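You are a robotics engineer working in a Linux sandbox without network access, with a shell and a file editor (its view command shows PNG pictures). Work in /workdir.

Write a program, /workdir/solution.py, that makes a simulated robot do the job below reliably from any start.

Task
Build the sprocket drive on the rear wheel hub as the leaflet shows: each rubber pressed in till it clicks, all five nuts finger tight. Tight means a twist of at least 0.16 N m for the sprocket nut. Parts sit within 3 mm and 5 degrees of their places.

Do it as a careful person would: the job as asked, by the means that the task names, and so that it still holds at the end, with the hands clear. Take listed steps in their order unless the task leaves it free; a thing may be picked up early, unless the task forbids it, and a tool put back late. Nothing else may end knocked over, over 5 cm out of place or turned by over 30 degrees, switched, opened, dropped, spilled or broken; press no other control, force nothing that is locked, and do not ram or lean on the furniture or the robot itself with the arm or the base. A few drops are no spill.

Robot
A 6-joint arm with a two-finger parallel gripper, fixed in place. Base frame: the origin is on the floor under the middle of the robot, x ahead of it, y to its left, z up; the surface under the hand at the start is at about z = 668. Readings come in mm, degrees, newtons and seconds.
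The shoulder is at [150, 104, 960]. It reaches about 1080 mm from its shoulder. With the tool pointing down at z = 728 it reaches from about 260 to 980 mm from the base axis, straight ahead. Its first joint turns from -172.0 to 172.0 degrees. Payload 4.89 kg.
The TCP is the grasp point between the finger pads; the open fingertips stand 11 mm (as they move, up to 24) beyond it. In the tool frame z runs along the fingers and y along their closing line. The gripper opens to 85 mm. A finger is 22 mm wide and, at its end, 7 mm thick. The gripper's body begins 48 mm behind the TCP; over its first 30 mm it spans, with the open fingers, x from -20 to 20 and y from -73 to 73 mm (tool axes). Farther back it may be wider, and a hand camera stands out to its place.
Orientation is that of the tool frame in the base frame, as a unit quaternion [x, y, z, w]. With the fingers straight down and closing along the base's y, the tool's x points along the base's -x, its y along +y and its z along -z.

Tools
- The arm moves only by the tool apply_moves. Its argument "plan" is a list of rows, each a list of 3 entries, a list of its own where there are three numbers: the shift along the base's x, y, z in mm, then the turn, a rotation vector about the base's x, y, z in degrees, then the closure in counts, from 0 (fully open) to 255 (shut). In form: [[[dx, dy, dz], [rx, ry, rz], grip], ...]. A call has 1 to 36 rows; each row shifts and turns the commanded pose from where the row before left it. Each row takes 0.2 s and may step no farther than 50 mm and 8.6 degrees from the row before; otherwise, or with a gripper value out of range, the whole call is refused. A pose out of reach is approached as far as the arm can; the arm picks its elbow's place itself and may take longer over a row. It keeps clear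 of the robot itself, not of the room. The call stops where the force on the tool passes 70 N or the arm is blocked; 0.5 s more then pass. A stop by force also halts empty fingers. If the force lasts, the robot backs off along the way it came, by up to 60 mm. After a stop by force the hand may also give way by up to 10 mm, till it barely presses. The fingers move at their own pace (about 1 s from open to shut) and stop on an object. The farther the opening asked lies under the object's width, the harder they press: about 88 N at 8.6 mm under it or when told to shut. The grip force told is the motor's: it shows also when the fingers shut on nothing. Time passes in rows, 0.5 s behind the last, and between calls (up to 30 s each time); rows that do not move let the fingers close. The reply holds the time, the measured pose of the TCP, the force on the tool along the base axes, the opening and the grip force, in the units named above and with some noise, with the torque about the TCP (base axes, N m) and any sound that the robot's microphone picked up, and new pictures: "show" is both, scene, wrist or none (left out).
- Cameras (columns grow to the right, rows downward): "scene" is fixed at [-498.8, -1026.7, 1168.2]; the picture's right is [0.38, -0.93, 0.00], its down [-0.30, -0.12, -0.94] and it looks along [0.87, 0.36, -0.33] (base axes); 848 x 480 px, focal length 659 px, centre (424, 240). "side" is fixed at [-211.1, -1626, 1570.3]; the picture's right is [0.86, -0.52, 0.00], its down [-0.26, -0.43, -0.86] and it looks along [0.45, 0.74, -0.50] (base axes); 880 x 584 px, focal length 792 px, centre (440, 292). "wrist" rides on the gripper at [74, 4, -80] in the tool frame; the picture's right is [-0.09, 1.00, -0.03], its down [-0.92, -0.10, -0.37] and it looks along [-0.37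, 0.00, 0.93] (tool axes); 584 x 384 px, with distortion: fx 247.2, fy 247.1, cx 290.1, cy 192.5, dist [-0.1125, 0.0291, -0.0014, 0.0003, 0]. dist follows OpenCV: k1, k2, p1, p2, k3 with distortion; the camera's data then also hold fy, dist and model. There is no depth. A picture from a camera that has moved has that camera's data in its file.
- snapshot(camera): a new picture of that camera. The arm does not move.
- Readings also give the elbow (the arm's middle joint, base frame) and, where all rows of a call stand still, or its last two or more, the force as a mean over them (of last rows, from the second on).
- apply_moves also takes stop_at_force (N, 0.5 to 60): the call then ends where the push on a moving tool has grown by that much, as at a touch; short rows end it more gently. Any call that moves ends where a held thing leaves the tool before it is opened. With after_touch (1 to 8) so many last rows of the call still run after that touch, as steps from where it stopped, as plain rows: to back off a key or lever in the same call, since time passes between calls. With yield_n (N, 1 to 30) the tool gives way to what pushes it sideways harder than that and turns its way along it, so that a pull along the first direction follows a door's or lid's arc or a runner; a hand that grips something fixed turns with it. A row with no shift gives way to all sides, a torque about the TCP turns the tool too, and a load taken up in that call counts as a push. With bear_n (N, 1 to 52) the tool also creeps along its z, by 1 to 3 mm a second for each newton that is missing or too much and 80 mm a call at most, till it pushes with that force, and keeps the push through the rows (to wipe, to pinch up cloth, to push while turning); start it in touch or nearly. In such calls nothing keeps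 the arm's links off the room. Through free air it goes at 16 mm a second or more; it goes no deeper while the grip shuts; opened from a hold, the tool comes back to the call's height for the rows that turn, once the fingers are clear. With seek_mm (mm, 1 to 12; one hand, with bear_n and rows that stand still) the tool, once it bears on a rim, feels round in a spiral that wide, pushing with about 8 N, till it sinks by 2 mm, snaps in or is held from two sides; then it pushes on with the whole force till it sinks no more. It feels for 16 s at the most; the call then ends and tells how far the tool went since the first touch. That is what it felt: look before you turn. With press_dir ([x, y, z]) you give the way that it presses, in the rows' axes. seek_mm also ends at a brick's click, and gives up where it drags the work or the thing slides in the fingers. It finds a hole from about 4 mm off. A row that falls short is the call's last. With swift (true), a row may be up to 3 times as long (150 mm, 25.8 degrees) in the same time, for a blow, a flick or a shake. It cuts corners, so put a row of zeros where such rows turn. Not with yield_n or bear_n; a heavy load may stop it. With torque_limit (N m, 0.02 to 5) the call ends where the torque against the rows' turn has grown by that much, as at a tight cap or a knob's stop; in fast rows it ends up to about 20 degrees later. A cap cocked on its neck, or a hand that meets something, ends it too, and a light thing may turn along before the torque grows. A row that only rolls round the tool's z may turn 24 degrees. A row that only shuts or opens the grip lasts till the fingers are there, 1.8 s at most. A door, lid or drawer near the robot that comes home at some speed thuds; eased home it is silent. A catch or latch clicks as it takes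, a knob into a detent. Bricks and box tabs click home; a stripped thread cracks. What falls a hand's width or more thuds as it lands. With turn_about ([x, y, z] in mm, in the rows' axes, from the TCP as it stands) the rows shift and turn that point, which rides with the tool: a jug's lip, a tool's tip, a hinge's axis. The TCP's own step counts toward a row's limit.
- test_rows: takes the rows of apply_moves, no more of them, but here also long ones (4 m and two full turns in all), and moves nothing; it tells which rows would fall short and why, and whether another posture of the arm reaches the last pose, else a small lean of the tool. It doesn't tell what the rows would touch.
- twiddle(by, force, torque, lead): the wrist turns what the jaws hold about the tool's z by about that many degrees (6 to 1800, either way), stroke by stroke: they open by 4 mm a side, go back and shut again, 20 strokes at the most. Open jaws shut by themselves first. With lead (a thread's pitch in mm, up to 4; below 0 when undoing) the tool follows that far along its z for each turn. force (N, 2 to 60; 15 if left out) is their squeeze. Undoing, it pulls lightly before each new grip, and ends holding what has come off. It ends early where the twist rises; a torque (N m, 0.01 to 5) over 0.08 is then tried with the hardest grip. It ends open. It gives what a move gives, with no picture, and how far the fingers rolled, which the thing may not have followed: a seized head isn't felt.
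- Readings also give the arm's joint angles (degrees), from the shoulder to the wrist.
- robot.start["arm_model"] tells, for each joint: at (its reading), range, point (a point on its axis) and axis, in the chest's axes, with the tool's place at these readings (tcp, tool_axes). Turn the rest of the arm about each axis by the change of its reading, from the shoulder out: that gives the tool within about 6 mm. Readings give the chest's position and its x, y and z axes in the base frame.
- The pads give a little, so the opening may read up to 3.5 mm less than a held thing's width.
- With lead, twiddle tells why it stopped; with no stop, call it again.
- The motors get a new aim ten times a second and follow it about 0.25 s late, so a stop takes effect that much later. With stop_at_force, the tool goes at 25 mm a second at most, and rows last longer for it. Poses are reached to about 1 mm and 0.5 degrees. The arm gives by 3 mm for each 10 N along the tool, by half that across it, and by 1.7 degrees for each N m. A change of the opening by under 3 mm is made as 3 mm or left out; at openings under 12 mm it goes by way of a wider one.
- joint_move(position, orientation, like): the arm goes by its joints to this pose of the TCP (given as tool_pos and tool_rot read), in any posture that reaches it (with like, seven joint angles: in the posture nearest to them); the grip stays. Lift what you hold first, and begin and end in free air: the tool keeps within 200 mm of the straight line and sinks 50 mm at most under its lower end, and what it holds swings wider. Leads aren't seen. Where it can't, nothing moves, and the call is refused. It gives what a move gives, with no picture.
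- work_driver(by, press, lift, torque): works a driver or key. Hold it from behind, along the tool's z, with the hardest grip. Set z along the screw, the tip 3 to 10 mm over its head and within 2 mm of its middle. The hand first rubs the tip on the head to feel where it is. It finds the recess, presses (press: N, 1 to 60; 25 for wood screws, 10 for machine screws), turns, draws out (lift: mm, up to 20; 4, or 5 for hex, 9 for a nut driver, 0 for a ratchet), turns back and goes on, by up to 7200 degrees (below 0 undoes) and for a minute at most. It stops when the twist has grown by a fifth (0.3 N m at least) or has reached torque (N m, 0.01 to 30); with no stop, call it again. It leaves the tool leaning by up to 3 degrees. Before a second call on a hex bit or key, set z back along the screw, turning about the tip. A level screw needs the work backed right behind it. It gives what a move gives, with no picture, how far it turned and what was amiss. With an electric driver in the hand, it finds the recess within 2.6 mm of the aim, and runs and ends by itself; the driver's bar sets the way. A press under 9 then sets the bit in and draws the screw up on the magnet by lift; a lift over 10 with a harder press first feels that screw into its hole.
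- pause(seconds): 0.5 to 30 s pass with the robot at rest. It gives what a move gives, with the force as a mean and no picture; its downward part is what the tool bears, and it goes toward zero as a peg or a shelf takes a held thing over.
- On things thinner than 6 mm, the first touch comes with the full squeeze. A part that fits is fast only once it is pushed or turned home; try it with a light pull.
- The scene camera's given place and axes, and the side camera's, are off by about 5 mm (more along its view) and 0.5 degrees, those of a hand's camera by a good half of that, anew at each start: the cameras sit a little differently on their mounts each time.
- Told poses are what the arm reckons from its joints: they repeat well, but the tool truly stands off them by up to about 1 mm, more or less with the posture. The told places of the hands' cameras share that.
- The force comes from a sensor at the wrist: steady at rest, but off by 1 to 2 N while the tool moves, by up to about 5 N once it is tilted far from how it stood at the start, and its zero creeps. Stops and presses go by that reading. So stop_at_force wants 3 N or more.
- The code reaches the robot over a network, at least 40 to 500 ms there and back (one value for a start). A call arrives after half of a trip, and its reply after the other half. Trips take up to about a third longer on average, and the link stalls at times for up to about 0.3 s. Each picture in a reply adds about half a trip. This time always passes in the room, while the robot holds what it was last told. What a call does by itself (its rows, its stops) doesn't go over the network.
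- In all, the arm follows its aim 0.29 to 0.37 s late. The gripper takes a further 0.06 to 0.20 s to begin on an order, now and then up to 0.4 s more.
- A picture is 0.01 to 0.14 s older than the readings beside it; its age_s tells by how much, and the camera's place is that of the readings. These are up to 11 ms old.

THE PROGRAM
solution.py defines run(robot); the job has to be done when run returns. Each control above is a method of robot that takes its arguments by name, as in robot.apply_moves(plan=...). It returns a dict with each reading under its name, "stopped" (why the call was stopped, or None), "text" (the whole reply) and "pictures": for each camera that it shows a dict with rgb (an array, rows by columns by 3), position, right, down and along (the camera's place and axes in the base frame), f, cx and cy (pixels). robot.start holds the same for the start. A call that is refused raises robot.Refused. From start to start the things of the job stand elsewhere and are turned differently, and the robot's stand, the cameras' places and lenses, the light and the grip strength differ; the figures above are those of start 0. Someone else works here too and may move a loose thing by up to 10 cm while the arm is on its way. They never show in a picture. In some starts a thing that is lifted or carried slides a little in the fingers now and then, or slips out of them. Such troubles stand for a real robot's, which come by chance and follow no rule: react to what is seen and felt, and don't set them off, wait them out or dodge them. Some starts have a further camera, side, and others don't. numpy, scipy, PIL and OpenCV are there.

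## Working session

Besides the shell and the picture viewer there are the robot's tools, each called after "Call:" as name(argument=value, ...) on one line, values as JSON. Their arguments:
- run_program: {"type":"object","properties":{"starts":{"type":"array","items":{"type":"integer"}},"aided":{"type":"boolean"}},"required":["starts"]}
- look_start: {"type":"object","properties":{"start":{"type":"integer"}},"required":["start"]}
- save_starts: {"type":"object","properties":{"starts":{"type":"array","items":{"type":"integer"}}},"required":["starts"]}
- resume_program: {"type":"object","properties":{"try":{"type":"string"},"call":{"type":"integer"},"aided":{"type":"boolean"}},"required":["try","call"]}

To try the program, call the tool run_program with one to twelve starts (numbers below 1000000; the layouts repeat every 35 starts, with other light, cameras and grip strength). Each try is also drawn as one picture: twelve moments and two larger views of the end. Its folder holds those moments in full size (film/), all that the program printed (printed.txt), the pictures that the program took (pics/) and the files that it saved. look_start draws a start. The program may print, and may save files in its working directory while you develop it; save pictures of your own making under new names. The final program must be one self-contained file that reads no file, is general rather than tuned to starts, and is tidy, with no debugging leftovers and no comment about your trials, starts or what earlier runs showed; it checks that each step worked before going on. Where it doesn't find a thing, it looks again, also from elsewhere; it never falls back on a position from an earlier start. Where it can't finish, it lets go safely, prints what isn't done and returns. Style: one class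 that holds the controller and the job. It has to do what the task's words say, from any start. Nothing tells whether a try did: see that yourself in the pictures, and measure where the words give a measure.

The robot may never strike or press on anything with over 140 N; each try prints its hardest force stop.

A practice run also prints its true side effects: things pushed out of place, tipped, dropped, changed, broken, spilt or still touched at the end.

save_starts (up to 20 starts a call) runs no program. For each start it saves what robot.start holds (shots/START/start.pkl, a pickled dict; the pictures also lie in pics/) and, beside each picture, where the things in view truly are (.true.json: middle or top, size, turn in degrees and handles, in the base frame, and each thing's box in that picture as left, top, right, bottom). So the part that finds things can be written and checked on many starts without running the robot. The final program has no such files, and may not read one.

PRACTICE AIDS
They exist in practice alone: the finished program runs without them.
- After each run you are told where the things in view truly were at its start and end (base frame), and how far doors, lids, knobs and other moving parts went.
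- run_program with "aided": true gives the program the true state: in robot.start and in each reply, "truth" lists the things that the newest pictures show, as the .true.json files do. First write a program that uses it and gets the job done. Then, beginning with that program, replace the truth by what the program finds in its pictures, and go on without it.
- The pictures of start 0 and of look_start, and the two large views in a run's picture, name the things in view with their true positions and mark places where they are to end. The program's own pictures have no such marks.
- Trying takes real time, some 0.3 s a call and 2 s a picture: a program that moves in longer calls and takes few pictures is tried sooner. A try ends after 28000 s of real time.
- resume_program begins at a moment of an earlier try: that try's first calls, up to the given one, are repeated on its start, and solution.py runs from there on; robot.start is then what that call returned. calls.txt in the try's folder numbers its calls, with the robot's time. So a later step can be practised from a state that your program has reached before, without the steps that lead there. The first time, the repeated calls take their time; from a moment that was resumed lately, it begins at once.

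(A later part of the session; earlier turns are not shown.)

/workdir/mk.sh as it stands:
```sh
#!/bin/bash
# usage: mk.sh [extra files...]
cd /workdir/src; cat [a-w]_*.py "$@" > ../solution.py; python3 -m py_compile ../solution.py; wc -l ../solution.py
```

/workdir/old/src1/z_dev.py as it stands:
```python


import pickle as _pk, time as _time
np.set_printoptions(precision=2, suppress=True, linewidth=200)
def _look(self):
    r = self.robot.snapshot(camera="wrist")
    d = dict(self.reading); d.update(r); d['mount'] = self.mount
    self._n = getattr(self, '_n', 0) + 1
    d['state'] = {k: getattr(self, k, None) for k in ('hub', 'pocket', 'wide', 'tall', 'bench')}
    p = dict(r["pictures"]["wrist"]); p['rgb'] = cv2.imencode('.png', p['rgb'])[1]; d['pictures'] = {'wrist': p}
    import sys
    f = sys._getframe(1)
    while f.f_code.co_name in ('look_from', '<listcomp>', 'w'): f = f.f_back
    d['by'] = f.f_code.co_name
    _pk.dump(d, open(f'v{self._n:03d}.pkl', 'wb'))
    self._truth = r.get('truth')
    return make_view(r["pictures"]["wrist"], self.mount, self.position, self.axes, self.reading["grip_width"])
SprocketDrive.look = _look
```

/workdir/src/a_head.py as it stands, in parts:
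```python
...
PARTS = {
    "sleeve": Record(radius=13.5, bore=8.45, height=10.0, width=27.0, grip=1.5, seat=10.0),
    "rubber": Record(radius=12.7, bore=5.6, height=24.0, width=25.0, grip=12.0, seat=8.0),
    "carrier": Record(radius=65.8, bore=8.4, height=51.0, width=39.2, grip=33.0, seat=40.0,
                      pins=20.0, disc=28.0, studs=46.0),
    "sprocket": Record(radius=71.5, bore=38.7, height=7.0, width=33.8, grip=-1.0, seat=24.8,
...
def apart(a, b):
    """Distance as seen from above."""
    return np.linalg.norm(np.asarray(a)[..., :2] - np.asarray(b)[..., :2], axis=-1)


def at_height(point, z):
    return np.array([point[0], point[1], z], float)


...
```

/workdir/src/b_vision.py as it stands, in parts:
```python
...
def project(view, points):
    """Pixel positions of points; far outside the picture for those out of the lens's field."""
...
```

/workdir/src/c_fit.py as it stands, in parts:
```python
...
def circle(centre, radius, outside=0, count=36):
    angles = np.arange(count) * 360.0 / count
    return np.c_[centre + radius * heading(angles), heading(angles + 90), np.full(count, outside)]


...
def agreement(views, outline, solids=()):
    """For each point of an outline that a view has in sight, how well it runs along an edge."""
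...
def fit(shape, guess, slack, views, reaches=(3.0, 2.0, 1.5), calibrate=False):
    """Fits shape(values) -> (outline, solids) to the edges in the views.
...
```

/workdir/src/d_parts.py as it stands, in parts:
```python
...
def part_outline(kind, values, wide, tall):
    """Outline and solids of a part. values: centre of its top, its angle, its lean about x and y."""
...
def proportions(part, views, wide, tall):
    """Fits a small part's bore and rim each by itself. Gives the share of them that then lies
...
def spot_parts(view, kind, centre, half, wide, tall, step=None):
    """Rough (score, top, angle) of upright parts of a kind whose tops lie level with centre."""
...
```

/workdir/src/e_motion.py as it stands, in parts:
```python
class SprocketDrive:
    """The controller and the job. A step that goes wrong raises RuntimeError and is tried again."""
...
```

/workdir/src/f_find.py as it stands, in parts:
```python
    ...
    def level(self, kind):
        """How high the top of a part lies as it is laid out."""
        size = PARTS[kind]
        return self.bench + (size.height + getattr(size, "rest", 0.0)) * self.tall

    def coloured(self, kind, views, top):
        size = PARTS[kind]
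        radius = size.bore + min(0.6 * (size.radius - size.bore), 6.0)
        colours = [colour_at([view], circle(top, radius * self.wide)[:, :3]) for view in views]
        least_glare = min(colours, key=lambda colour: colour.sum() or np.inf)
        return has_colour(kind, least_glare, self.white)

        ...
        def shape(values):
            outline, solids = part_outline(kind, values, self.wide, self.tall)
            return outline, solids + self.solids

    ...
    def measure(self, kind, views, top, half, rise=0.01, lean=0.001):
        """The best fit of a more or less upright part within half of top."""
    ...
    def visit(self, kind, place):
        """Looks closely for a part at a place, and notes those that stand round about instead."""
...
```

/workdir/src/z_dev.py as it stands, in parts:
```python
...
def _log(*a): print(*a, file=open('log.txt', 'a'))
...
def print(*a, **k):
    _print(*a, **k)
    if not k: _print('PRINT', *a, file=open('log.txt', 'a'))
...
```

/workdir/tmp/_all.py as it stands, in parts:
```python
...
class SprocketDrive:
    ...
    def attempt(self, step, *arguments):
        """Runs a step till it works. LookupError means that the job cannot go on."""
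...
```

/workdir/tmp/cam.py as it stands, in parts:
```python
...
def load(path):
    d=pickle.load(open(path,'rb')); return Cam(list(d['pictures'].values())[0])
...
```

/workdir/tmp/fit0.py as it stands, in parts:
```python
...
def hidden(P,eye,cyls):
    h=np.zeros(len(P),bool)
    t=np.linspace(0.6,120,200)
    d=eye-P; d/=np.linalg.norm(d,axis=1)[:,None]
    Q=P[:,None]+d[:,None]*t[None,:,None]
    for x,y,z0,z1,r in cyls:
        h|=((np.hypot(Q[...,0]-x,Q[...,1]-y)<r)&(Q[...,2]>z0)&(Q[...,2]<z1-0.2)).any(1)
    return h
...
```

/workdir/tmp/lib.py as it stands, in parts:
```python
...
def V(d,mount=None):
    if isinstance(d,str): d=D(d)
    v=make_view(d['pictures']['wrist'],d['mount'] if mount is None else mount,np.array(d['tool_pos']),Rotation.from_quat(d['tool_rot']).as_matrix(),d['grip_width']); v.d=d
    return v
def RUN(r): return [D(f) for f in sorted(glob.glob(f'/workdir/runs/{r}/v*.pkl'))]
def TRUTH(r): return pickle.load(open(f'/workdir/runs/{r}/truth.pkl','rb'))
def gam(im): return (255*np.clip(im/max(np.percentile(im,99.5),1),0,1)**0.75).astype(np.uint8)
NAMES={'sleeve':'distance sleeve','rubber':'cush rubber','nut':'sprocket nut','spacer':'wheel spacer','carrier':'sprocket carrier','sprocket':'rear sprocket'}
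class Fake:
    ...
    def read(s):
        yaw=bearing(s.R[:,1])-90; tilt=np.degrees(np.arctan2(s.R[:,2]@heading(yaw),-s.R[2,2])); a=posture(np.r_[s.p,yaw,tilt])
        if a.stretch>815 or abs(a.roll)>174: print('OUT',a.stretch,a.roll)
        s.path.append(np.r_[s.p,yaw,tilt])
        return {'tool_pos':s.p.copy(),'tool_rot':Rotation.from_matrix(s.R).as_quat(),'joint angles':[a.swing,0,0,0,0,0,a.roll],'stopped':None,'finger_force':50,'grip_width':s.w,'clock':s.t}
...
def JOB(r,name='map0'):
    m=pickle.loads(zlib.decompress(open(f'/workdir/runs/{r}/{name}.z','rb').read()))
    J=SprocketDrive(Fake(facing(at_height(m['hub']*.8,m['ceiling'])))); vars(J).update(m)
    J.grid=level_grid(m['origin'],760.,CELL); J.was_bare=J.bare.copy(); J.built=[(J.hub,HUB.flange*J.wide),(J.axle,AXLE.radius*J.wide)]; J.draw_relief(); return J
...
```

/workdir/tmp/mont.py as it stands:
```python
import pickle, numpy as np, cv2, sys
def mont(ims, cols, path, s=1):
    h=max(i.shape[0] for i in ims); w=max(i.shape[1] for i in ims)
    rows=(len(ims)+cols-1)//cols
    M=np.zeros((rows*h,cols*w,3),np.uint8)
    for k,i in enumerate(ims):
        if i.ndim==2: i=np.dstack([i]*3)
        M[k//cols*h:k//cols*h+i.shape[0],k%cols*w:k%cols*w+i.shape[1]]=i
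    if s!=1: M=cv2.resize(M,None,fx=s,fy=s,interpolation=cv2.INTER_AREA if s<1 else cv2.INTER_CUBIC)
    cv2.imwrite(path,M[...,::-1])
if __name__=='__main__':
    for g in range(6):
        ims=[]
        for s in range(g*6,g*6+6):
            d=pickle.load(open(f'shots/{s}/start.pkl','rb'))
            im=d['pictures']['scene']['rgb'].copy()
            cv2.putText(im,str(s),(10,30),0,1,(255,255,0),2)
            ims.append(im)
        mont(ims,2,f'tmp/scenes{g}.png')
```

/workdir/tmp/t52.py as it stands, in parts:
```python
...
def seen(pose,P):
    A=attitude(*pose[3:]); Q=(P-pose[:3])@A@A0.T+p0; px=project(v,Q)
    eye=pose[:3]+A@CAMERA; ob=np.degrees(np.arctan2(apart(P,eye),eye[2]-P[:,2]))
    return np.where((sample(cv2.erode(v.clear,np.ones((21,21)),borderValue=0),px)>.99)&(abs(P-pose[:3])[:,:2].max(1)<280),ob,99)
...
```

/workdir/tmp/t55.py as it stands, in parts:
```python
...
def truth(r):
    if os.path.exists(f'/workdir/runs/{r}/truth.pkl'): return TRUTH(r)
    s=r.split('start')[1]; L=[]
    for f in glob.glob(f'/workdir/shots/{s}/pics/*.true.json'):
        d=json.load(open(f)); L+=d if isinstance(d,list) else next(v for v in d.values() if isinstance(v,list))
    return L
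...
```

View /workdir/runs/031_start201/film.png

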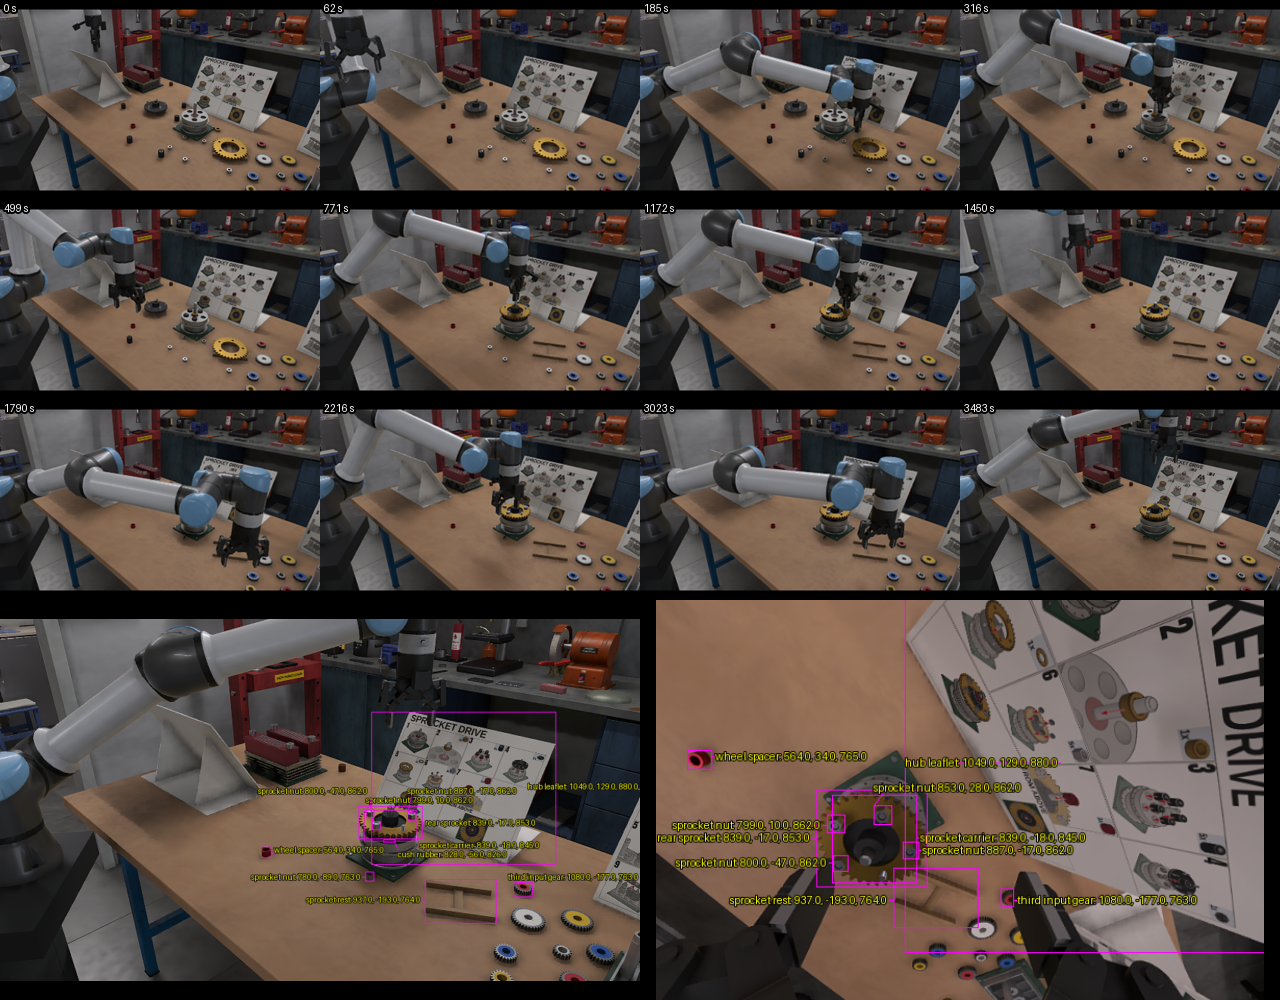

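```bash
cd /workdir && cp solution.py old/clean_030.py; ls runs/031_start201 runs/031_start201/pics | head -30; ls runs/031_start201/pics | wc -l; cat runs/031_start201/pics/$(ls runs/031_start201/pics | grep json | sed -n 12p); echo; cat tmp/lib.py; cat tmp/see.py; cat vis.py
```

```text
runs/031_start201:
calls.txt
film
film.png
pics
printed.txt
solution.py

runs/031_start201/pics:
000_scene.json
000_scene.png
000_side.json
000_side.png
000_wrist.json
000_wrist.png
002_wrist.json
002_wrist.png
005_wrist.json
005_wrist.png
007_wrist.json
007_wrist.png
010_wrist.json
010_wrist.png
012_wrist.json
012_wrist.png
015_wrist.json
015_wrist.png
018_wrist.json
018_wrist.png
020_wrist.json
832
{"position": [791.3, 45.3, 1020.5], "right": [0.7737, 0.6334, 0.0145], "down": [0.5716, -0.7078, 0.4152], "along": [0.2732, -0.313, -0.9096], "f": 250.0, "cx": 274.8, "cy": 193.5, "fy": 251.1, "dist": [-0.0598, 0.013, 0.0002, -0.0003, 0], "model": "radial", "age_s": 0.046}
import glob,os
open('/workdir/tmp/_all.py','w').write(''.join(open(_f).read() for _f in sorted(glob.glob('/workdir/src/[a-w]_*.py'))))
exec(compile(open('/workdir/tmp/_all.py').read(),'/workdir/tmp/_all.py','exec'))
import pickle,time,json,sys
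from mont import mont
np.set_printoptions(precision=2, suppress=True, linewidth=200)
def D(path):
    d=pickle.load(open(path,'rb')); p=d['pictures']['wrist']
    if p['rgb'].ndim<3: p['rgb']=cv2.imdecode(p['rgb'],1)
    return d
def V(d,mount=None):
    if isinstance(d,str): d=D(d)
    v=make_view(d['pictures']['wrist'],d['mount'] if mount is None else mount,np.array(d['tool_pos']),Rotation.from_quat(d['tool_rot']).as_matrix(),d['grip_width']); v.d=d
    return v
def RUN(r): return [D(f) for f in sorted(glob.glob(f'/workdir/runs/{r}/v*.pkl'))]
def TRUTH(r): return pickle.load(open(f'/workdir/runs/{r}/truth.pkl','rb'))
def gam(im): return (255*np.clip(im/max(np.percentile(im,99.5),1),0,1)**0.75).astype(np.uint8)
NAMES={'sleeve':'distance sleeve','rubber':'cush rubber','nut':'sprocket nut','spacer':'wheel spacer','carrier':'sprocket carrier','sprocket':'rear sprocket'}

class Fake:
    """kinematic stand-in for the robot"""
    class Refused(Exception): pass
    def __init__(s,pose):
        s.p=np.array(pose[:3],float); s.R=attitude(*pose[3:]); s.t=0; s.w=85.; s.path=[]; s.start=s.read()
    def read(s):
        yaw=bearing(s.R[:,1])-90; tilt=np.degrees(np.arctan2(s.R[:,2]@heading(yaw),-s.R[2,2])); a=posture(np.r_[s.p,yaw,tilt])
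        if a.stretch>815 or abs(a.roll)>174: print('OUT',a.stretch,a.roll)
        s.path.append(np.r_[s.p,yaw,tilt])
        return {'tool_pos':s.p.copy(),'tool_rot':Rotation.from_matrix(s.R).as_quat(),'joint angles':[a.swing,0,0,0,0,0,a.roll],'stopped':None,'finger_force':50,'grip_width':s.w,'clock':s.t}
    def apply_moves(s,plan,**k):
        for d,r,g in plan:
            assert np.linalg.norm(d)<=50 and np.linalg.norm(r)<=8.6,(d,r)
            s.p+=d; s.R=turn(r)@s.R; s.t+=.2; s.w=np.interp(g,COUNTS[::-1],WIDTHS[::-1]); o=s.read()
        s.t+=.7
        return o
import zlib
def JOB(r,name='map0'):
    m=pickle.loads(zlib.decompress(open(f'/workdir/runs/{r}/{name}.z','rb').read()))
    J=SprocketDrive(Fake(facing(at_height(m['hub']*.8,m['ceiling'])))); vars(J).update(m)
    J.grid=level_grid(m['origin'],760.,CELL); J.was_bare=J.bare.copy(); J.built=[(J.hub,HUB.flange*J.wide),(J.axle,AXLE.radius*J.wide)]; J.draw_relief(); return J
R11=[f'011_start{s}' for s in (0,7,20,34,11,24,28,31)]
def PAIRS(r):
    ds=[d for d in RUN(r) if d['by']=='look_round']; return [(ds[i]['note'],[V(ds[i]),V(ds[i+1])]) for i in range(0,len(ds)-1,2)]
from lib import *
# see.py cols scale run:n[:x0,y0,x1,y1] ...
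ims=[]
for a in sys.argv[3:]:
    r,n,*c=a.split(':'); im=D(f'/workdir/runs/{r}/v{int(n):03d}.pkl')['pictures']['wrist']['rgb']
    if c: x0,y0,x1,y1=map(int,c[0].split(',')); im=im[y0:y1,x0:x1]
    ims.append(gam(im.astype(float)))
mont(ims,int(sys.argv[1]),'m.png',float(sys.argv[2]))
import re,sys,numpy as np
t=0;a,b=int(sys.argv[2]),int(sys.argv[3]);prev='';look=''
for l in open(f'/workdir/runs/{sys.argv[1]}/log.txt'):
    m=re.match(r'(\d+) t(\d+) (\S+) d(\[[^]]*\])',l)
    if m: t=int(m[2]); d=m[4]
    if a<=t<=b:
        if l.startswith('   measure') and prev.startswith('   look') and 'look_round' in prev:
            print(t,prev.split()[1],np.array(d[1:-1].split(),float)[:2].round(),re.sub(r' +',' ',re.sub(r' a\S+ lean\[[^]]*\]','',l[11:-1])))
        if l.startswith('   lying') or l.startswith('   survey'): print(l[:90].rstrip())
    prev=l
```

```bash
cd /workdir/tmp && cat > t90.py <<'E'
from lib import *
from PIL import Image
P=np.array([[780.,-89.,768.]]); out=[]
for f in sorted(glob.glob('/workdir/runs/031_start201/pics/*.json'),key=lambda f:int(os.path.basename(f).split('_')[0])):
    j=json.load(open(f))
    if 'position' not in j or not os.path.exists(f[:-4]+'png'): continue
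    v=Record(position=np.array(j['position']),axes=np.array([j[k] for k in('right','down','along')]),dist=j.get('dist',[0]*5),focal=np.array([j['f'],j.get('fy',j['f'])]),middle=np.array([j['cx'],j['cy']]))
    im=np.array(Image.open(f[:-4]+'png').convert('RGB')); p=project(v,P)[0]; d=np.linalg.norm(v.position-P[0])
    h=max(int(40*j['f']/d),10)
    if not(h<p[0]<im.shape[1]-h and h<p[1]<(im.shape[0]-h if 'wrist' not in f else 260)): continue
    if hidden(P,v.position,[(839,-18,758,855,68)])[0]: continue
    c=cv2.resize(gam(im[int(p[1])-h:int(p[1])+h,int(p[0])-h:int(p[0])+h].astype(float)),(300,300),interpolation=cv2.INTER_CUBIC)
    cv2.circle(c,(150,150),50,(255,0,255),1); cv2.putText(c,os.path.basename(f)[:-5],(3,15),0,.5,(255,255,0),1)
    out.append((int(os.path.basename(f).split('_')[0]),d,c))
print(len(out))
early=sorted([o for o in out if 0<o[0]<70],key=lambda o:o[1])[:6]; late=sorted([o for o in out if o[0]>=70],key=lambda o:o[1])[:4]
mont([o[2] for o in [o for o in out if o[0]==0][:2]+early+late],4,'m.png',1)
E
python3 t90.py
```

```text
145
```

View /workdir/tmp/m.png

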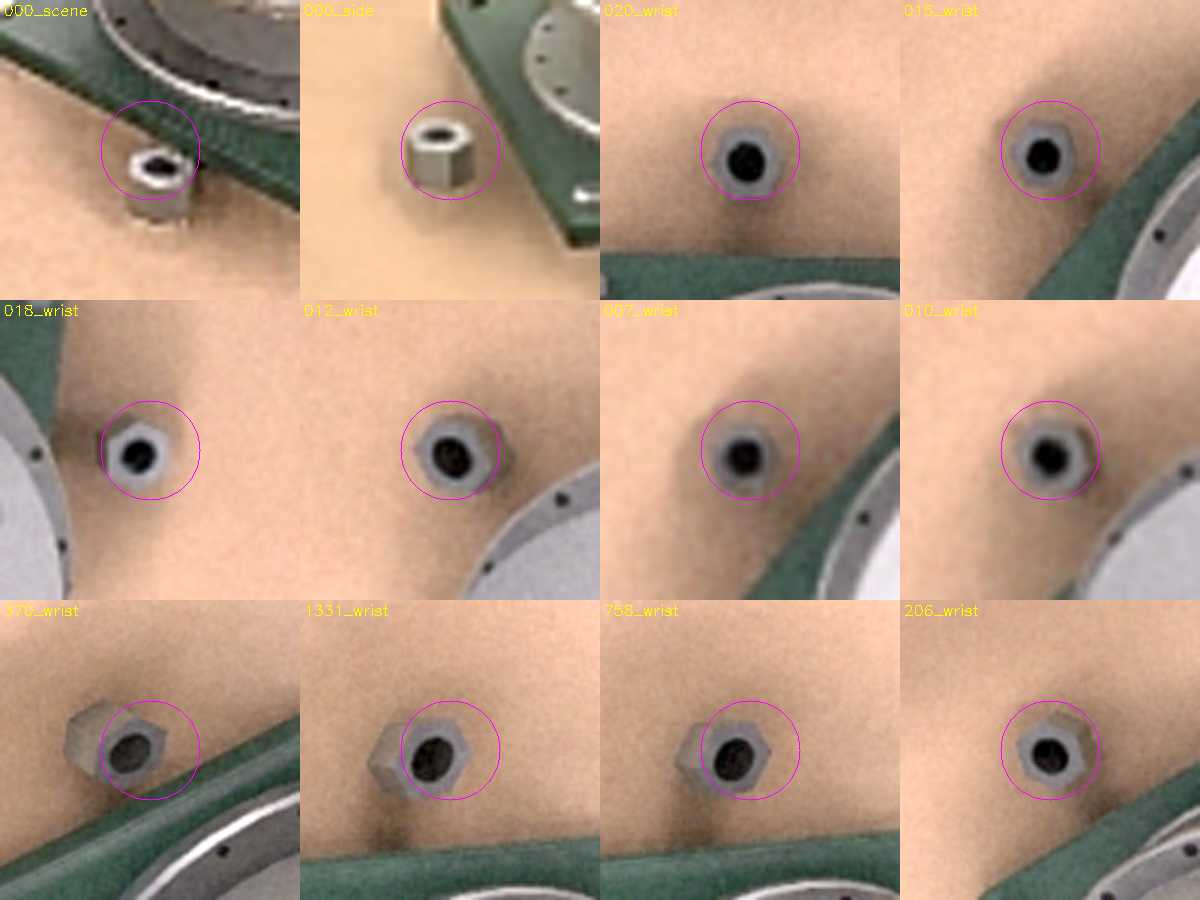

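```bash
cd /workdir && cat > src/y_scan.py <<'E'


def _scan(self):
    self.attempt(self.measure_workplace)
    _log('   hints', [np.round(h[:2] - self.hub[:2]).tolist() for h in self.hints['nut'][:12]])
    for place in list(self.hints['nut'][:8]):
        _log('   visit', place[:2] - self.hub[:2], bool(self.visit('nut', place)))
SprocketDrive.build = _scan
E
./mk.sh y_scan.py z_dev.py
```

```text
1684 ../solution.py
```

Call:
run_program(starts=[201], aided=true)

```text
start 201: the program ran to its end; ended at 240 s after 95 calls; force stops 0; side effects: none; picture: runs/032_start201/film.png
truly, at the start (base frame, mm): distance sleeve middle [943.0, -46.0, 763.0], turned 18.0 degrees; sprocket carrier middle [686.0, 173.0, 784.0], turned 93.0 degrees; rear sprocket middle [938.0, -193.0, 774.0], turned 145.0 degrees; wheel spacer middle [564.0, 34.0, 765.0], turned 109.0 degrees; cush rubber middle [666.0, -186.0, 770.0], turned -164.0 degrees; cush rubber middle [776.0, 66.0, 770.0], turned 166.0 degrees; cush rubber middle [519.0, 231.0, 770.0], turned 84.0 degrees; cush rubber middle [839.0, 192.0, 770.0], turned -43.0 degrees; cush rubber middle [547.0, -78.0, 770.0], turned 165.0 degrees; sprocket nut middle [780.0, -89.0, 763.0], turned -137.0 degrees; sprocket nut middle [890.0, -304.0, 763.0], turned -91.0 degrees; sprocket nut middle [750.0, -226.0, 763.0], turned -36.0 degrees; sprocket nut middle [706.0, -147.0, 763.0], turned 116.0 degrees; sprocket nut middle [854.0, -126.0, 763.0], turned -151.0 degrees; cylinder head leaflet middle [373.0, 457.0, 880.0], turned 128.0 degrees; knurled cover nut middle [654.0, 448.0, 873.0], turned 128.0 degrees
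truly, at the end (base frame, mm): distance sleeve middle [943.0, -46.0, 763.0], turned 18.0 degrees; sprocket carrier middle [686.0, 173.0, 784.0], turned 93.0 degrees; rear sprocket middle [938.0, -193.0, 774.0], turned 145.0 degrees; wheel spacer middle [564.0, 34.0, 765.0], turned 109.0 degrees; cush rubber middle [666.0, -186.0, 770.0], turned -164.0 degrees; cush rubber middle [776.0, 66.0, 770.0], turned 166.0 degrees; cush rubber middle [519.0, 231.0, 770.0], turned 84.0 degrees; cush rubber middle [839.0, 192.0, 770.0], turned -43.0 degrees; cush rubber middle [547.0, -78.0, 770.0], turned 165.0 degrees; sprocket nut middle [780.0, -89.0, 763.0], turned -137.0 degrees; sprocket nut middle [890.0, -304.0, 763.0], turned -91.0 degrees; sprocket nut middle [750.0, -226.0, 763.0], turned -36.0 degrees; sprocket nut middle [706.0, -147.0, 763.0], turned 116.0 degrees; sprocket nut middle [854.0, -126.0, 763.0], turned -151.0 degrees; sprocket rest middle [937.0, -193.0, 764.0], turned -21.0 degrees; fourth output gear middle [959.0, -342.0, 763.0], turned -38.0 degrees
Not home: 1 x sleeve, 5 x rubber, 1 x carrier, 1 x sprocket, 5 x nut, 1 x spacer
```

```bash
cd /workdir && ./mk.sh; grep -E "^   (hints|visit|measure|likeness|survey|look v0[3-9])" runs/032_start201/log.txt | cut -c1-170
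```

```text
1615 ../solution.py
   survey [838.54 -17.09 829.15] 0.9136805753448853 1.0656852646902464 756.6823463958189 [ 2.62  2.57 -3.91 -0.23  0.    0.12]
   hints [[-89.0, -210.0], [-133.0, -130.0], [14.0, -107.0], [52.0, -286.0], [-62.0, 84.0], [-59.0, -71.0], [5.0, 215.0], [-175.0, -167.0], [216.0, -334.0], [-321.0, 250.
   look v030 work>visit>look_round>look
   measure nut q0.83 d[ -88.35 -208.42  -60.9 ] a23.7 lean[ 0. -0.] err[ 0.19  0.49 -0.61] yaw-36.0 tilt0
   likeness nut 0.88
   visit [ -88.99 -209.53] True
   look v031 work>visit>look_round>look
   look v032 work>visit>look_round>look
   measure nut q0.83 d[-132.65 -128.96  -61.09] a55.8 lean[0. 0.] err[-0.12  0.95 -0.8 ] yaw116.0 tilt0
   likeness nut 0.90
   visit [-133.21 -129.63] True
   look v033 work>visit>look_round>look_inward>look
   look v034 work>visit>look_round>look_inward>look
   measure nut q0.86 d[  14.85 -108.68  -60.84] a30.1 lean[ 0. -0.] err[-0.62  0.24 -0.56] yaw-151.0 tilt0
   likeness nut 0.92
   visit [  14.38 -107.15] True
   look v035 work>visit>look_round>look
   look v036 work>visit>look_round>look
   measure nut q0.86 d[  51.49 -285.72  -61.7 ] a29.9 lean[ 0. -0.] err[ 0.03  1.19 -1.41] yaw-91.0 tilt0
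   likeness nut 0.92
   visit [  52.01 -285.98] True
   look v037 work>visit>look_round>look_inward>look
   look v038 work>visit>look_round>look_inward>look
   measure nut q0.48 d[-56.68  85.84 -62.22] a72.5 lean[-0.  0.] err[  1.86 157.75  -1.93] yaw-137.0 tilt0
   likeness nut 0.36
   measure nut q0.74 d[-58.29 -72.06 -62.09] a43.3 lean[0. 0.] err[ 0.25 -0.15 -1.8 ] yaw-137.0 tilt0
   likeness nut 0.68
   measure nut q0.48 d[-56.7   85.85 -62.21] a71.8 lean[-0.  0.] err[  1.84 157.77  -1.92] yaw-137.0 tilt0
   likeness nut 0.37
   measure nut q0.19 d[ 10.68  87.89 -62.69] a4.1 lean[0. 0.] err[ 69.21 159.8   -2.4 ] yaw-137.0 tilt0
   likeness nut -0.50
   visit [-61.92  84.46] False
   look v039 work>visit>look_round>look_inward>look
   look v040 work>visit>look_round>look_inward>look
   measure nut q0.66 d[-58.42 -71.2  -60.74] a43.3 lean[-0.  0.] err[ 0.12  0.72 -0.45] yaw-137.0 tilt0
   likeness nut -0.10
   measure nut q0.89 d[  14.9  -108.4   -60.55] a29.6 lean[0. 0.] err[-0.56  0.51 -0.26] yaw-151.0 tilt0
   likeness nut 0.93
   measure nut q0.81 d[ -88.54 -208.18  -60.71] a24.9 lean[0. 0.] err[-0.01  0.74 -0.42] yaw-36.0 tilt0
   likeness nut 0.87
   measure nut q0.75 d[-132.7  -128.87  -60.6 ] a55.7 lean[0. 0.] err[-0.16  1.04 -0.31] yaw116.0 tilt0
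   likeness nut 0.86
   visit [-58.62 -71.15] False
   look v041 work>visit>look_round>look
   look v042 work>visit>look_round>look
   measure nut q0.51 d[ -0.   215.8  -63.09] a48.4 lean[-0. -0.] err[ 58.54 287.72  -2.8 ] yaw-137.0 tilt0
   likeness nut 0.37
   measure nut q0.51 d[ -0.11 216.1  -63.97] a39.6 lean[-0. -0.] err[ 58.43 288.01  -3.69] yaw-137.0 tilt0
   likeness nut 0.37
   measure nut q0.31 d[-67.23  80.91 -62.91] a43.4 lean[-0.  0.] err[ -8.7  152.83  -2.62] yaw-137.0 tilt0
   likeness nut 0.10
   measure nut q0.25 d[ 10.87  85.77 -68.24] a36.6 lean[-0.  0.] err[ 69.41 157.68  -7.95] yaw-137.0 tilt0
   visit [  5.05 214.56] False
   look v043 work>visit>look_round>look
   look v044 work>visit>look_round>look
   measure nut q0.46 d[-169.02 -163.42  -61.62] a62.4 lean[-0.  0.] err[-36.48 -33.51  -1.33] yaw116.0 tilt0
   likeness nut 0.34
   measure nut q0.82 d[-132.9  -129.18  -60.43] a54.9 lean[ 0. -0.] err[-0.36  0.73 -0.14] yaw116.0 tilt0
   likeness nut 0.88
   measure nut q0.81 d[ -88.6  -208.4   -60.53] a24.5 lean[0. 0.] err[-0.06  0.52 -0.25] yaw-36.0 tilt0
   likeness nut 0.88
   measure nut q0.61 d[-58.82 -71.78 -60.11] a44.4 lean[0. 0.] err[-0.28  0.13  0.18] yaw-137.0 tilt0
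   likeness nut 0.72
   visit [-175.2 -167.5] False
```

```bash
cd /workdir/tmp && ls ../runs/032_start201/*.z && cat > t91.py <<'E'
from lib import *
r='032_start201'; J=JOB(r,os.path.basename(glob.glob(f'/workdir/runs/{r}/map*.z')[0])[:-2])
views=[V(f'/workdir/runs/{r}/v{n:03d}.pkl') for n in (39,40)]
p=J.measure('nut',views,at_height(J.hub+[-58.6,-71.1,0],J.level('nut')),20.,rise=2.)
radius=8.5*J.wide
rings=[circle(p.top,radius+g,count=72) for g in (2.5,4,6,8)]
print(p.quality,[[round((agreement([v],x,J.solids)<-.25).mean(),2) for x in rings] for v in views],proportions(p,views,J.wide,J.tall))
size=PARTS['nut']
def shape(values):
    bore, rim = (part_outline('nut', np.r_[values[:4], 0, 0], J.wide * (1 + more / radius), J.tall)[0] for more, radius in zip(values[4:], (size.bore, size.radius)))
    return np.vstack([bore[:36], rim[36:]]), []
vals,s=fit(shape,np.r_[p.top,p.angle,0,0],[2,2,2,5,2,2],views); print(vals-np.r_[p.top,p.angle,0,0],s)
ims=[]
for v in views:
    c=project(v,p.top[None])[0].astype(int); print(c, hidden(p.top[None],v.position,J.solids))
    im=cv2.resize(gam(v.rgb[c[1]-30:c[1]+30,c[0]-30:c[0]+30].astype(float)),None,fx=8,fy=8,interpolation=cv2.INTER_CUBIC)
    for q in project(v,shape(vals)[0][:,:3]): cv2.circle(im,tuple(((q-c+30.5)*8).astype(int).tolist()),1,(255,0,255),-1)
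    ims.append(im)
mont(ims,2,'m.png',1)
E
python3 t91.py
```

```text
../runs/032_start201/map028.z
0.6631987488183024 [[np.float64(0.12), np.float64(0.15), np.float64(0.12), np.float64(0.16)], [np.float64(0.14), np.float64(0.18), np.float64(0.1), np.float64(0.16)]] (np.float64(0.967948717948718), np.float64(3.6655229320362404))
[ 0.07 -0.13  0.33 -0.62 -0.45 -3.92] 0.967948717948718
[264 175] [False]
[264 174] [False]
```

View /workdir/tmp/m.png

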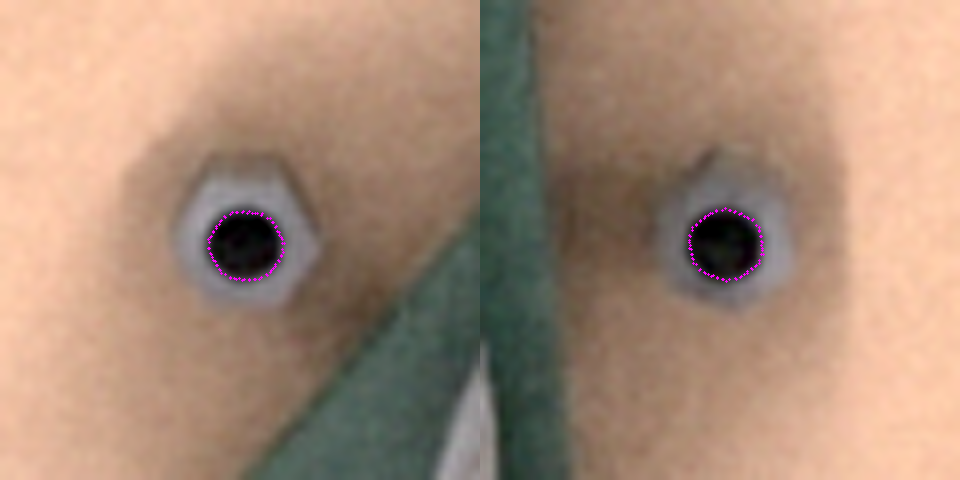

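```bash
cd /workdir/tmp; ls -la *.pkl; ls -t t*.py | head -20; grep -l likeness t*.py; cat t41.py; for r in ../runs/0[12]*; do [ -f $r/truth.pkl ] && echo -n "$(basename $r):$(ls $r/v*.pkl 2>/dev/null | wc -l) "; done
```

```text
-rw-r--r-- 1 agent agent  401292 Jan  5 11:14 cands.pkl
-rw-r--r-- 1 agent agent 2407421 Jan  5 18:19 feat.pkl
-rw-r--r-- 1 agent agent   17832 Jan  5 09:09 parts.pkl
-rw-r--r-- 1 agent agent 3107141 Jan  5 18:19 sight.pkl
-rw-r--r-- 1 agent agent   67582 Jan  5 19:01 visits.pkl
t91.py
t90.py
t66.py
t65.py
t64.py
t63.py
t61.py
t62.py
t60.py
t59.py
t58.py
t57.py
t56.py
t55.py
t54.py
t53.py
t52.py
t51.py
t50.py
t48.py
t28.py
t42.py
t46.py
t59.py
t60.py
t64.py
from lib import *
from multiprocessing import Pool
def one(r):
    ds=RUN(r); maps=sorted(glob.glob(f'/workdir/runs/{r}/map*.z'))
    if not maps: return []
    J=JOB(r,maps[0].split('/')[-1][:-2]); out=[]; seen=[]
    idx=[i for i,d in enumerate(ds) if 'look_round' in d['by']]
    for i in idx[::2]:
        if i+1>=len(ds): continue
        d=ds[i]; vs=[V(d),V(ds[i+1])]; J.bench=d['state']['bench']
        T=(d.get('truth') or [])+(ds[i+1].get('truth') or []) or TRUTH(r)
        place=np.array(d['tool_pos'])
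        for k in ('sleeve','rubber','nut','spacer'):
            c=at_height(place,J.level(k)); cand=[]
            for v in vs:
                for s,top,a in spot_parts(v,k,c,70,J.wide,J.tall):
                    if s>0.36 and apart(top,c)<80 and apart(top,J.hub)>73*J.wide and all(apart(top,o)>8 for o in cand): cand.append(top)
            for top in cand:
                if sum(kk==k and apart(top,o)<6 for kk,o in seen)>=2: continue
                seen.append((k,top))
                p=J.measure(k,vs,top,6.,rise=2.)
                if p.quality<0.35: continue
                t=min(T,key=lambda t:apart(t['centre'],p.top)) ; name=t['name'] if apart(t['centre'],p.top)<5 else '?'
                out.append(dict(run=r,i=i,kind=k,part=p,name=name,true=name==NAMES[k] and apart(t['centre'],p.top)<2.5,off=apart(top,c),dz=p.top[2]-c[2]))
    return out
if __name__=='__main__':
    runs=[os.path.basename(p) for p in sorted(glob.glob('/workdir/runs/01[1-5]_*'))]
    with Pool(2) as P: res=sum(P.map(one,runs,1),[])
    pickle.dump(res,open('cands.pkl','wb'))
    for k in ('sleeve','rubber','nut','spacer'): print(k,sum(c['true'] for c in res if c['kind']==k),sum(not c['true'] for c in res if c['kind']==k))
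010_start18:0 010_start5:0 011_start0:0 011_start11:0 011_start20:0 011_start24:0 011_start28:0 011_start31:0 011_start34:0 011_start7:0 012_start0:0 012_start5:0 014_start18:0 014_start3:0 014_start31:0 014_start34:0 015_start1:0 015_start11:0 015_start18:0 015_start2:0 015_start24:0 015_start31:0 015_start34:0 015_start7:0 016_start1:0 016_start11:0 016_start18:0 016_start24:0 017_start4:61 017_start6:134 017_start8:105 017_start9:106 018_start10:68 018_start12:72 018_start4:109 018_start9:100 019_start10:160 019_start12:168 019_start13:146 019_start4:174 020_start119:92 020_start120:94 020_start121:23 020_start122:161 020_start124:21 020_start125:125 020_start126:123 020_start127:84 020_start128:256 021_start121:100 021_start124:94 021_start130:97 021_start131:98 021_start132:94 021_start133:101 026_start160:86 026_start163:91 026_start174:79 026_start6:95 027_start122:98 027_start125:93 027_start163:108 027_start181:96 027_start195:100 027_start198:142 027_start199:103 027_start209:94 028_start175:97 028_start176:78 028_start177:86 028_start178:58 028_start179:95 028_start180:89 028_start182:92 028_start198:59 
```

```bash
cd /workdir/tmp && cat > t92.py <<'E'
from lib import *
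from multiprocessing import Pool
cv2.setNumThreads(1)
def one(r):
    ds=RUN(r); maps=sorted(glob.glob(f'/workdir/runs/{r}/map*.z'))
    if not maps or not ds or not os.path.exists(f'/workdir/runs/{r}/truth.pkl'): return []
    J=JOB(r,maps[0].split('/')[-1][:-2]); out=[]; seen=[]
    idx=[i for i,d in enumerate(ds) if 'look_round' in d['by']]
    for i in idx[::2]:
        if i+1>=len(ds): continue
        d=ds[i]; vs=[V(d),V(ds[i+1])]; J.bench=d['state']['bench']; J.built=d['state']['built']
        T=(d.get('truth') or [])+(ds[i+1].get('truth') or []) or TRUTH(r)
        place=np.array(d['tool_pos'])
        for k in ('sleeve','rubber','nut','spacer'):
            c=at_height(place,J.level(k)); cand=[]
            for v in vs:
                for s,top,a in spot_parts(v,k,c,70,J.wide,J.tall):
                    if s>0.36 and apart(top,c)<80 and apart(top,J.hub)>73*J.wide and all(apart(top,o)>8 for o in cand) and J.coloured(k,vs,top): cand.append(top)
            for top in cand:
                if apart(top,c)>15 and sum(kk==k and apart(top,o)<6 for kk,o in seen)>=2: continue
                seen.append((k,top))
                p=J.measure(k,vs,top,6.,rise=2.)
                t=min(T,key=lambda t:apart(t['centre'],p.top)) ; name=t['name'] if apart(t['centre'],p.top)<5 else '?'
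                true=name==NAMES[k] and apart(t['centre'],p.top)<2.5 and not t.get('tilt')
                if p.quality<0.35 and not true: continue
                out.append(dict(run=r,i=i,kind=k,part=p,name=name,true=true,off=apart(top,c),dz=p.top[2]-c[2]))
    return out
if __name__=='__main__':
    runs=[os.path.basename(p) for p in sorted(glob.glob('/workdir/runs/0[123]*'))]
    with Pool(2) as P: res=sum(P.map(one,runs,1),[])
    pickle.dump(res,open('cands3.pkl','wb'))
    for k in ('sleeve','rubber','nut','spacer'): print(k,sum(c['true'] for c in res if c['kind']==k),sum(not c['true'] for c in res if c['kind']==k))
E
cat > t93.py <<'E'
from lib import *
from multiprocessing import Pool
cv2.setNumThreads(1)
C=pickle.load(open('cands3.pkl','rb'))
VAR={'old':(3.,2.,1.5),'a':(2.,1.5,1.5),'b':(1.5,1.5,1.5),'c':(1.25,1.25,1.25),'d':(1.,1.,1.)}
def one(r):
    J=JOB(r,sorted(glob.glob(f'/workdir/runs/{r}/map*.z'))[0].split('/')[-1][:-2]); ds=RUN(r); out=[]; last=None
    for c in [c for c in C if c['run']==r]:
        if c['i']!=last: last=c['i']; d=ds[last]; vs=[V(d),V(ds[last+1])]; J.bench=d['state']['bench']; J.built=d['state']['built']
        p=c['part']; size=PARTS[p.kind]
        rings=[circle(p.top,size.radius*J.wide+g,count=72) for g in (2.5,4,6,8)]
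        c['teeth']=max((agreement(vs,x,J.solids)<-.25).mean() for x in rings)
        def shape(values):
            bore, rim = (part_outline(p.kind, np.r_[values[:4], 0, 0], J.wide * (1 + more / radius), J.tall)[0] for more, radius in zip(values[4:], (size.bore, size.radius)))
            return np.vstack([bore[:36], rim[36:]]), []
        for n,reach in VAR.items():
            v,s=fit(shape,np.r_[p.top,p.angle,0,0],[2,2,2,5,2,2],vs,reach); c[n]=(s,v[4:])
        out.append(c)
    return out
if __name__=='__main__':
    with Pool(2) as P: res=sum(P.map(one,sorted({c['run'] for c in C}),1),[])
    pickle.dump(res,open('cands4.pkl','wb'))
E
cat > t94.py <<'E'
from lib import *
C=pickle.load(open('cands4.pkl','rb'))
def L(c,n):
    s,v=c[n]; return (c['part'].quality+s)/2-.25*np.maximum(abs(v-(-.6,.25))-(.6,.5),0).sum()-1.5*max(c['teeth']-.25,0)
for k in ('sleeve','rubber','nut','spacer'):
    th=.65 if k=='nut' else .55
    T=[c for c in C if c['kind']==k and c['true']]; F=[c for c in C if c['kind']==k and c['name']!=NAMES[k] and abs(c['dz'])<3.5]
    print(k,len(T),sum(c['off']<15 for c in T),len(F),'dz out',sum(abs(c['dz'])>=3.5 for c in T))
    for n in ('old','a','b','c','d'):
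        t=np.sort([L(c,n) for c in T if c['off']<15]); t2=np.sort([L(c,n) for c in T if c['off']>=15]); f=np.sort([L(c,n) for c in F])
        print(' ',n,'centre',t[:5],'aside miss',(t2<th).sum(),'false',f[-6:])
E
export OMP_NUM_THREADS=1 OPENBLAS_NUM_THREADS=1; time python3 t92.py && time python3 t93.py && python3 t94.py
```

```text
sleeve 55 99
rubber 283 61
nut 419 381
spacer 69 3
sleeve 55 50 46 dz out 1
  old centre [0.63 0.64 0.65 0.67 0.68] aside miss 0 false [0.7  0.73 0.74 0.76 0.76 0.78]
  a centre [0.63 0.65 0.66 0.69 0.69] aside miss 0 false [0.71 0.74 0.75 0.77 0.77 0.78]
  b centre [0.62 0.62 0.65 0.67 0.7 ] aside miss 0 false [0.7  0.74 0.74 0.76 0.77 0.78]
  c centre [0.62 0.63 0.64 0.66 0.67] aside miss 0 false [0.73 0.75 0.75 0.76 0.78 0.79]
  d centre [0.65 0.66 0.67 0.68 0.68] aside miss 0 false [0.75 0.77 0.77 0.79 0.8  0.8 ]
rubber 283 220 37 dz out 0
  old centre [0.72 0.73 0.74 0.74 0.75] aside miss 1 false [0.39 0.4  0.47 0.49 0.72 0.78]
  a centre [0.72 0.73 0.74 0.74 0.74] aside miss 1 false [0.4  0.41 0.46 0.48 0.74 0.78]
  b centre [0.71 0.74 0.74 0.74 0.74] aside miss 1 false [0.41 0.42 0.47 0.48 0.73 0.78]
  c centre [0.73 0.73 0.74 0.75 0.75] aside miss 1 false [0.4  0.42 0.47 0.48 0.74 0.79]
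  d centre [0.72 0.74 0.74 0.75 0.75] aside miss 1 false [0.42 0.43 0.49 0.5  0.73 0.79]
nut 419 226 157 dz out 0
  old centre [-0.1   0.64  0.75  0.76  0.77] aside miss 4 false [0.42 0.43 0.47 0.53 0.54 0.64]
  a centre [0.64 0.75 0.76 0.77 0.78] aside miss 0 false [0.43 0.45 0.5  0.52 0.54 0.64]
  b centre [0.64 0.76 0.76 0.77 0.78] aside miss 0 false [0.45 0.46 0.51 0.51 0.53 0.66]
  c centre [0.65 0.76 0.78 0.78 0.79] aside miss 0 false [0.45 0.48 0.51 0.51 0.54 0.66]
  d centre [0.66 0.77 0.78 0.8  0.81] aside miss 0 false [0.47 0.49 0.54 0.54 0.58 0.68]
spacer 69 33 2 dz out 0
  old centre [0.7  0.7  0.72 0.72 0.73] aside miss 0 false [0.67 0.79]
  a centre [0.7  0.71 0.71 0.72 0.72] aside miss 0 false [0.67 0.79]
  b centre [0.7  0.7  0.72 0.72 0.72] aside miss 0 false [0.67 0.8 ]
  c centre [0.71 0.72 0.73 0.73 0.73] aside miss 0 false [0.68 0.81]
  d centre [0.71 0.73 0.74 0.74 0.75] aside miss 0 false [0.69 0.82]
real	5m4.502s
user	9m52.711s
sys	0m2.820s

real	3m46.349s
user	7m21.677s
sys	0m1.423s
```

```bash
cd /workdir/tmp && cat > t95.py <<'E'
exec(open('t94.py').read().split('for k in')[0])
ims=[]
for c in C:
    k=c['kind']; th=.62 if k=='nut' else .55; l=L(c,'a')
    if (c['name']!=NAMES[k] and abs(c['dz'])<3.5 and l>th) or (c['true'] and k=='nut' and (l<.7 or L(c,'old')<.65)):
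        d=D(f"/workdir/runs/{c['run']}/v{c['i']+1:03d}.pkl"); v=V(d); p=project(v,c['part'].top[None])[0].astype(int)
        print(len(ims),c['run'],c['i'],k,c['name'],c['true'],f"L{l:.2f} old{L(c,'old'):.2f} q{c['part'].quality:.2f} teeth{c['teeth']:.2f} off{c['off']:.0f} hub{apart(c['part'].top,d['state']['hub']):.0f}",c['a'][1])
        im=np.pad(v.rgb,((30,30),(30,30),(0,0)))[p[1]:p[1]+60,p[0]:p[0]+60]
        im=cv2.resize(gam(im.astype(float)),(150,150)); cv2.putText(im,f"{len(ims)} {k}",(2,12),0,.45,(255,255,0),1); ims.append(im)
mont(ims,8,'m.png',1)
E
python3 t95.py
```

```text
0 017_start4 37 sleeve thrust collar False L0.77 old0.76 q0.75 teeth0.00 off1 hub405 [-0.13  0.58]
1 017_start4 41 sleeve thrust collar False L0.77 old0.76 q0.82 teeth0.00 off3 hub198 [0.07 0.3 ]
2 017_start4 45 sleeve thrust collar False L0.78 old0.78 q0.82 teeth0.01 off1 hub196 [0.   0.38]
3 017_start4 49 sleeve thrust collar False L0.74 old0.73 q0.83 teeth0.01 off1 hub196 [0.2  0.29]
4 017_start4 53 sleeve thrust collar False L0.71 old0.70 q0.83 teeth0.01 off3 hub197 [0.29 0.48]
5 017_start4 57 sleeve thrust collar False L0.75 old0.74 q0.82 teeth0.00 off1 hub195 [0.16 0.32]
6 017_start6 36 rubber ? False L0.74 old0.72 q0.67 teeth0.05 off7 hub270 [-0.19  0.02]
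7 017_start6 121 spacer ? False L0.67 old0.67 q0.60 teeth0.07 off77 hub127 [-0.89  0.18]
8 017_start6 127 spacer ? False L0.79 old0.79 q0.79 teeth0.10 off2 hub127 [-0.79  0.26]
9 019_start13 30 nut sprocket nut True L0.72 old-0.24 q0.57 teeth0.25 off55 hub88 [-0.93  0.13]
10 019_start13 97 nut sprocket nut True L0.64 old0.64 q0.52 teeth0.22 off1 hub87 [-0.52  0.07]
11 020_start120 82 nut ? False L0.64 old0.64 q0.75 teeth0.10 off75 hub455 [-0.67  0.08]
12 020_start122 49 sleeve second input gear False L0.56 old0.55 q0.92 teeth0.49 off49 hub367 [-1.    0.14]
13 020_start128 64 rubber ? False L0.78 old0.78 q0.75 teeth0.03 off2 hub306 [-0.24  0.27]
14 028_start182 60 nut sprocket nut True L0.77 old-0.10 q0.64 teeth0.06 off61 hub142 [-0.5  -0.03]
15 028_start182 60 nut sprocket nut True L0.79 old-0.13 q0.66 teeth0.01 off51 hub216 [-0.59  0.01]
16 028_start182 85 nut sprocket nut True L0.80 old-0.06 q0.70 teeth0.03 off56 hub216 [-0.46  0.05]
17 032_start201 38 nut sprocket nut True L0.81 old-0.10 q0.66 teeth0.17 off1 hub92 [-0.45 -0.03]
```

View /workdir/tmp/m.png

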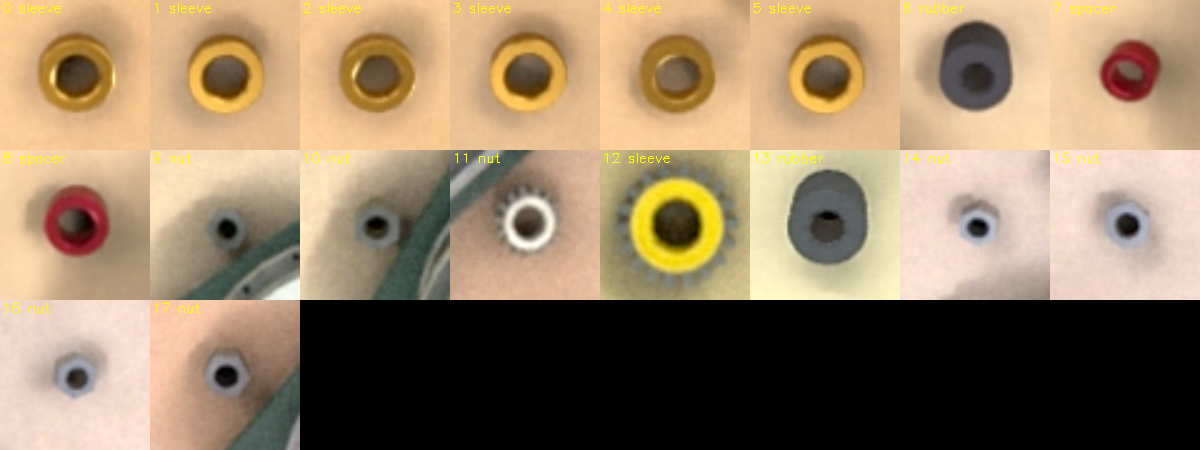

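```bash
cd /workdir/tmp && cat > t96.py <<'E'
exec(open('t94.py').read().split('for k in')[0])
H={}
for c in sorted([c for c in C if c['kind']=='nut' and c['name']!=NAMES['nut']],key=lambda c:-L(c,'a'))[:14]:
    d=D(f"/workdir/runs/{c['run']}/v{c['i']+1:03d}.pkl")
    print(c['run'],c['name'],f"L{L(c,'a'):.2f} dz{c['dz']:.1f} off{c['off']:.0f} hub{apart(c['part'].top,d['state']['hub']):.0f}")
E
python3 t96.py
```

```text
020_start120 ? L0.64 dz1.2 off75 hub455
020_start128 first input gear L0.54 dz-0.6 off38 hub412
020_start128 ? L0.52 dz-0.3 off65 hub409
021_start131 ? L0.51 dz-4.1 off4 hub294
021_start131 ? L0.51 dz-4.3 off6 hub217
019_start4 first output gear L0.50 dz-2.9 off24 hub290
021_start130 ? L0.50 dz-7.3 off4 hub138
021_start131 ? L0.48 dz-4.3 off5 hub235
021_start131 ? L0.47 dz-5.4 off4 hub103
026_start160 ? L0.46 dz-5.8 off6 hub199
021_start130 ? L0.46 dz-7.1 off4 hub180
021_start130 ? L0.46 dz-6.1 off5 hub255
027_start198 ? L0.46 dz-4.5 off6 hub149
026_start160 ? L0.45 dz-5.9 off4 hub146
```

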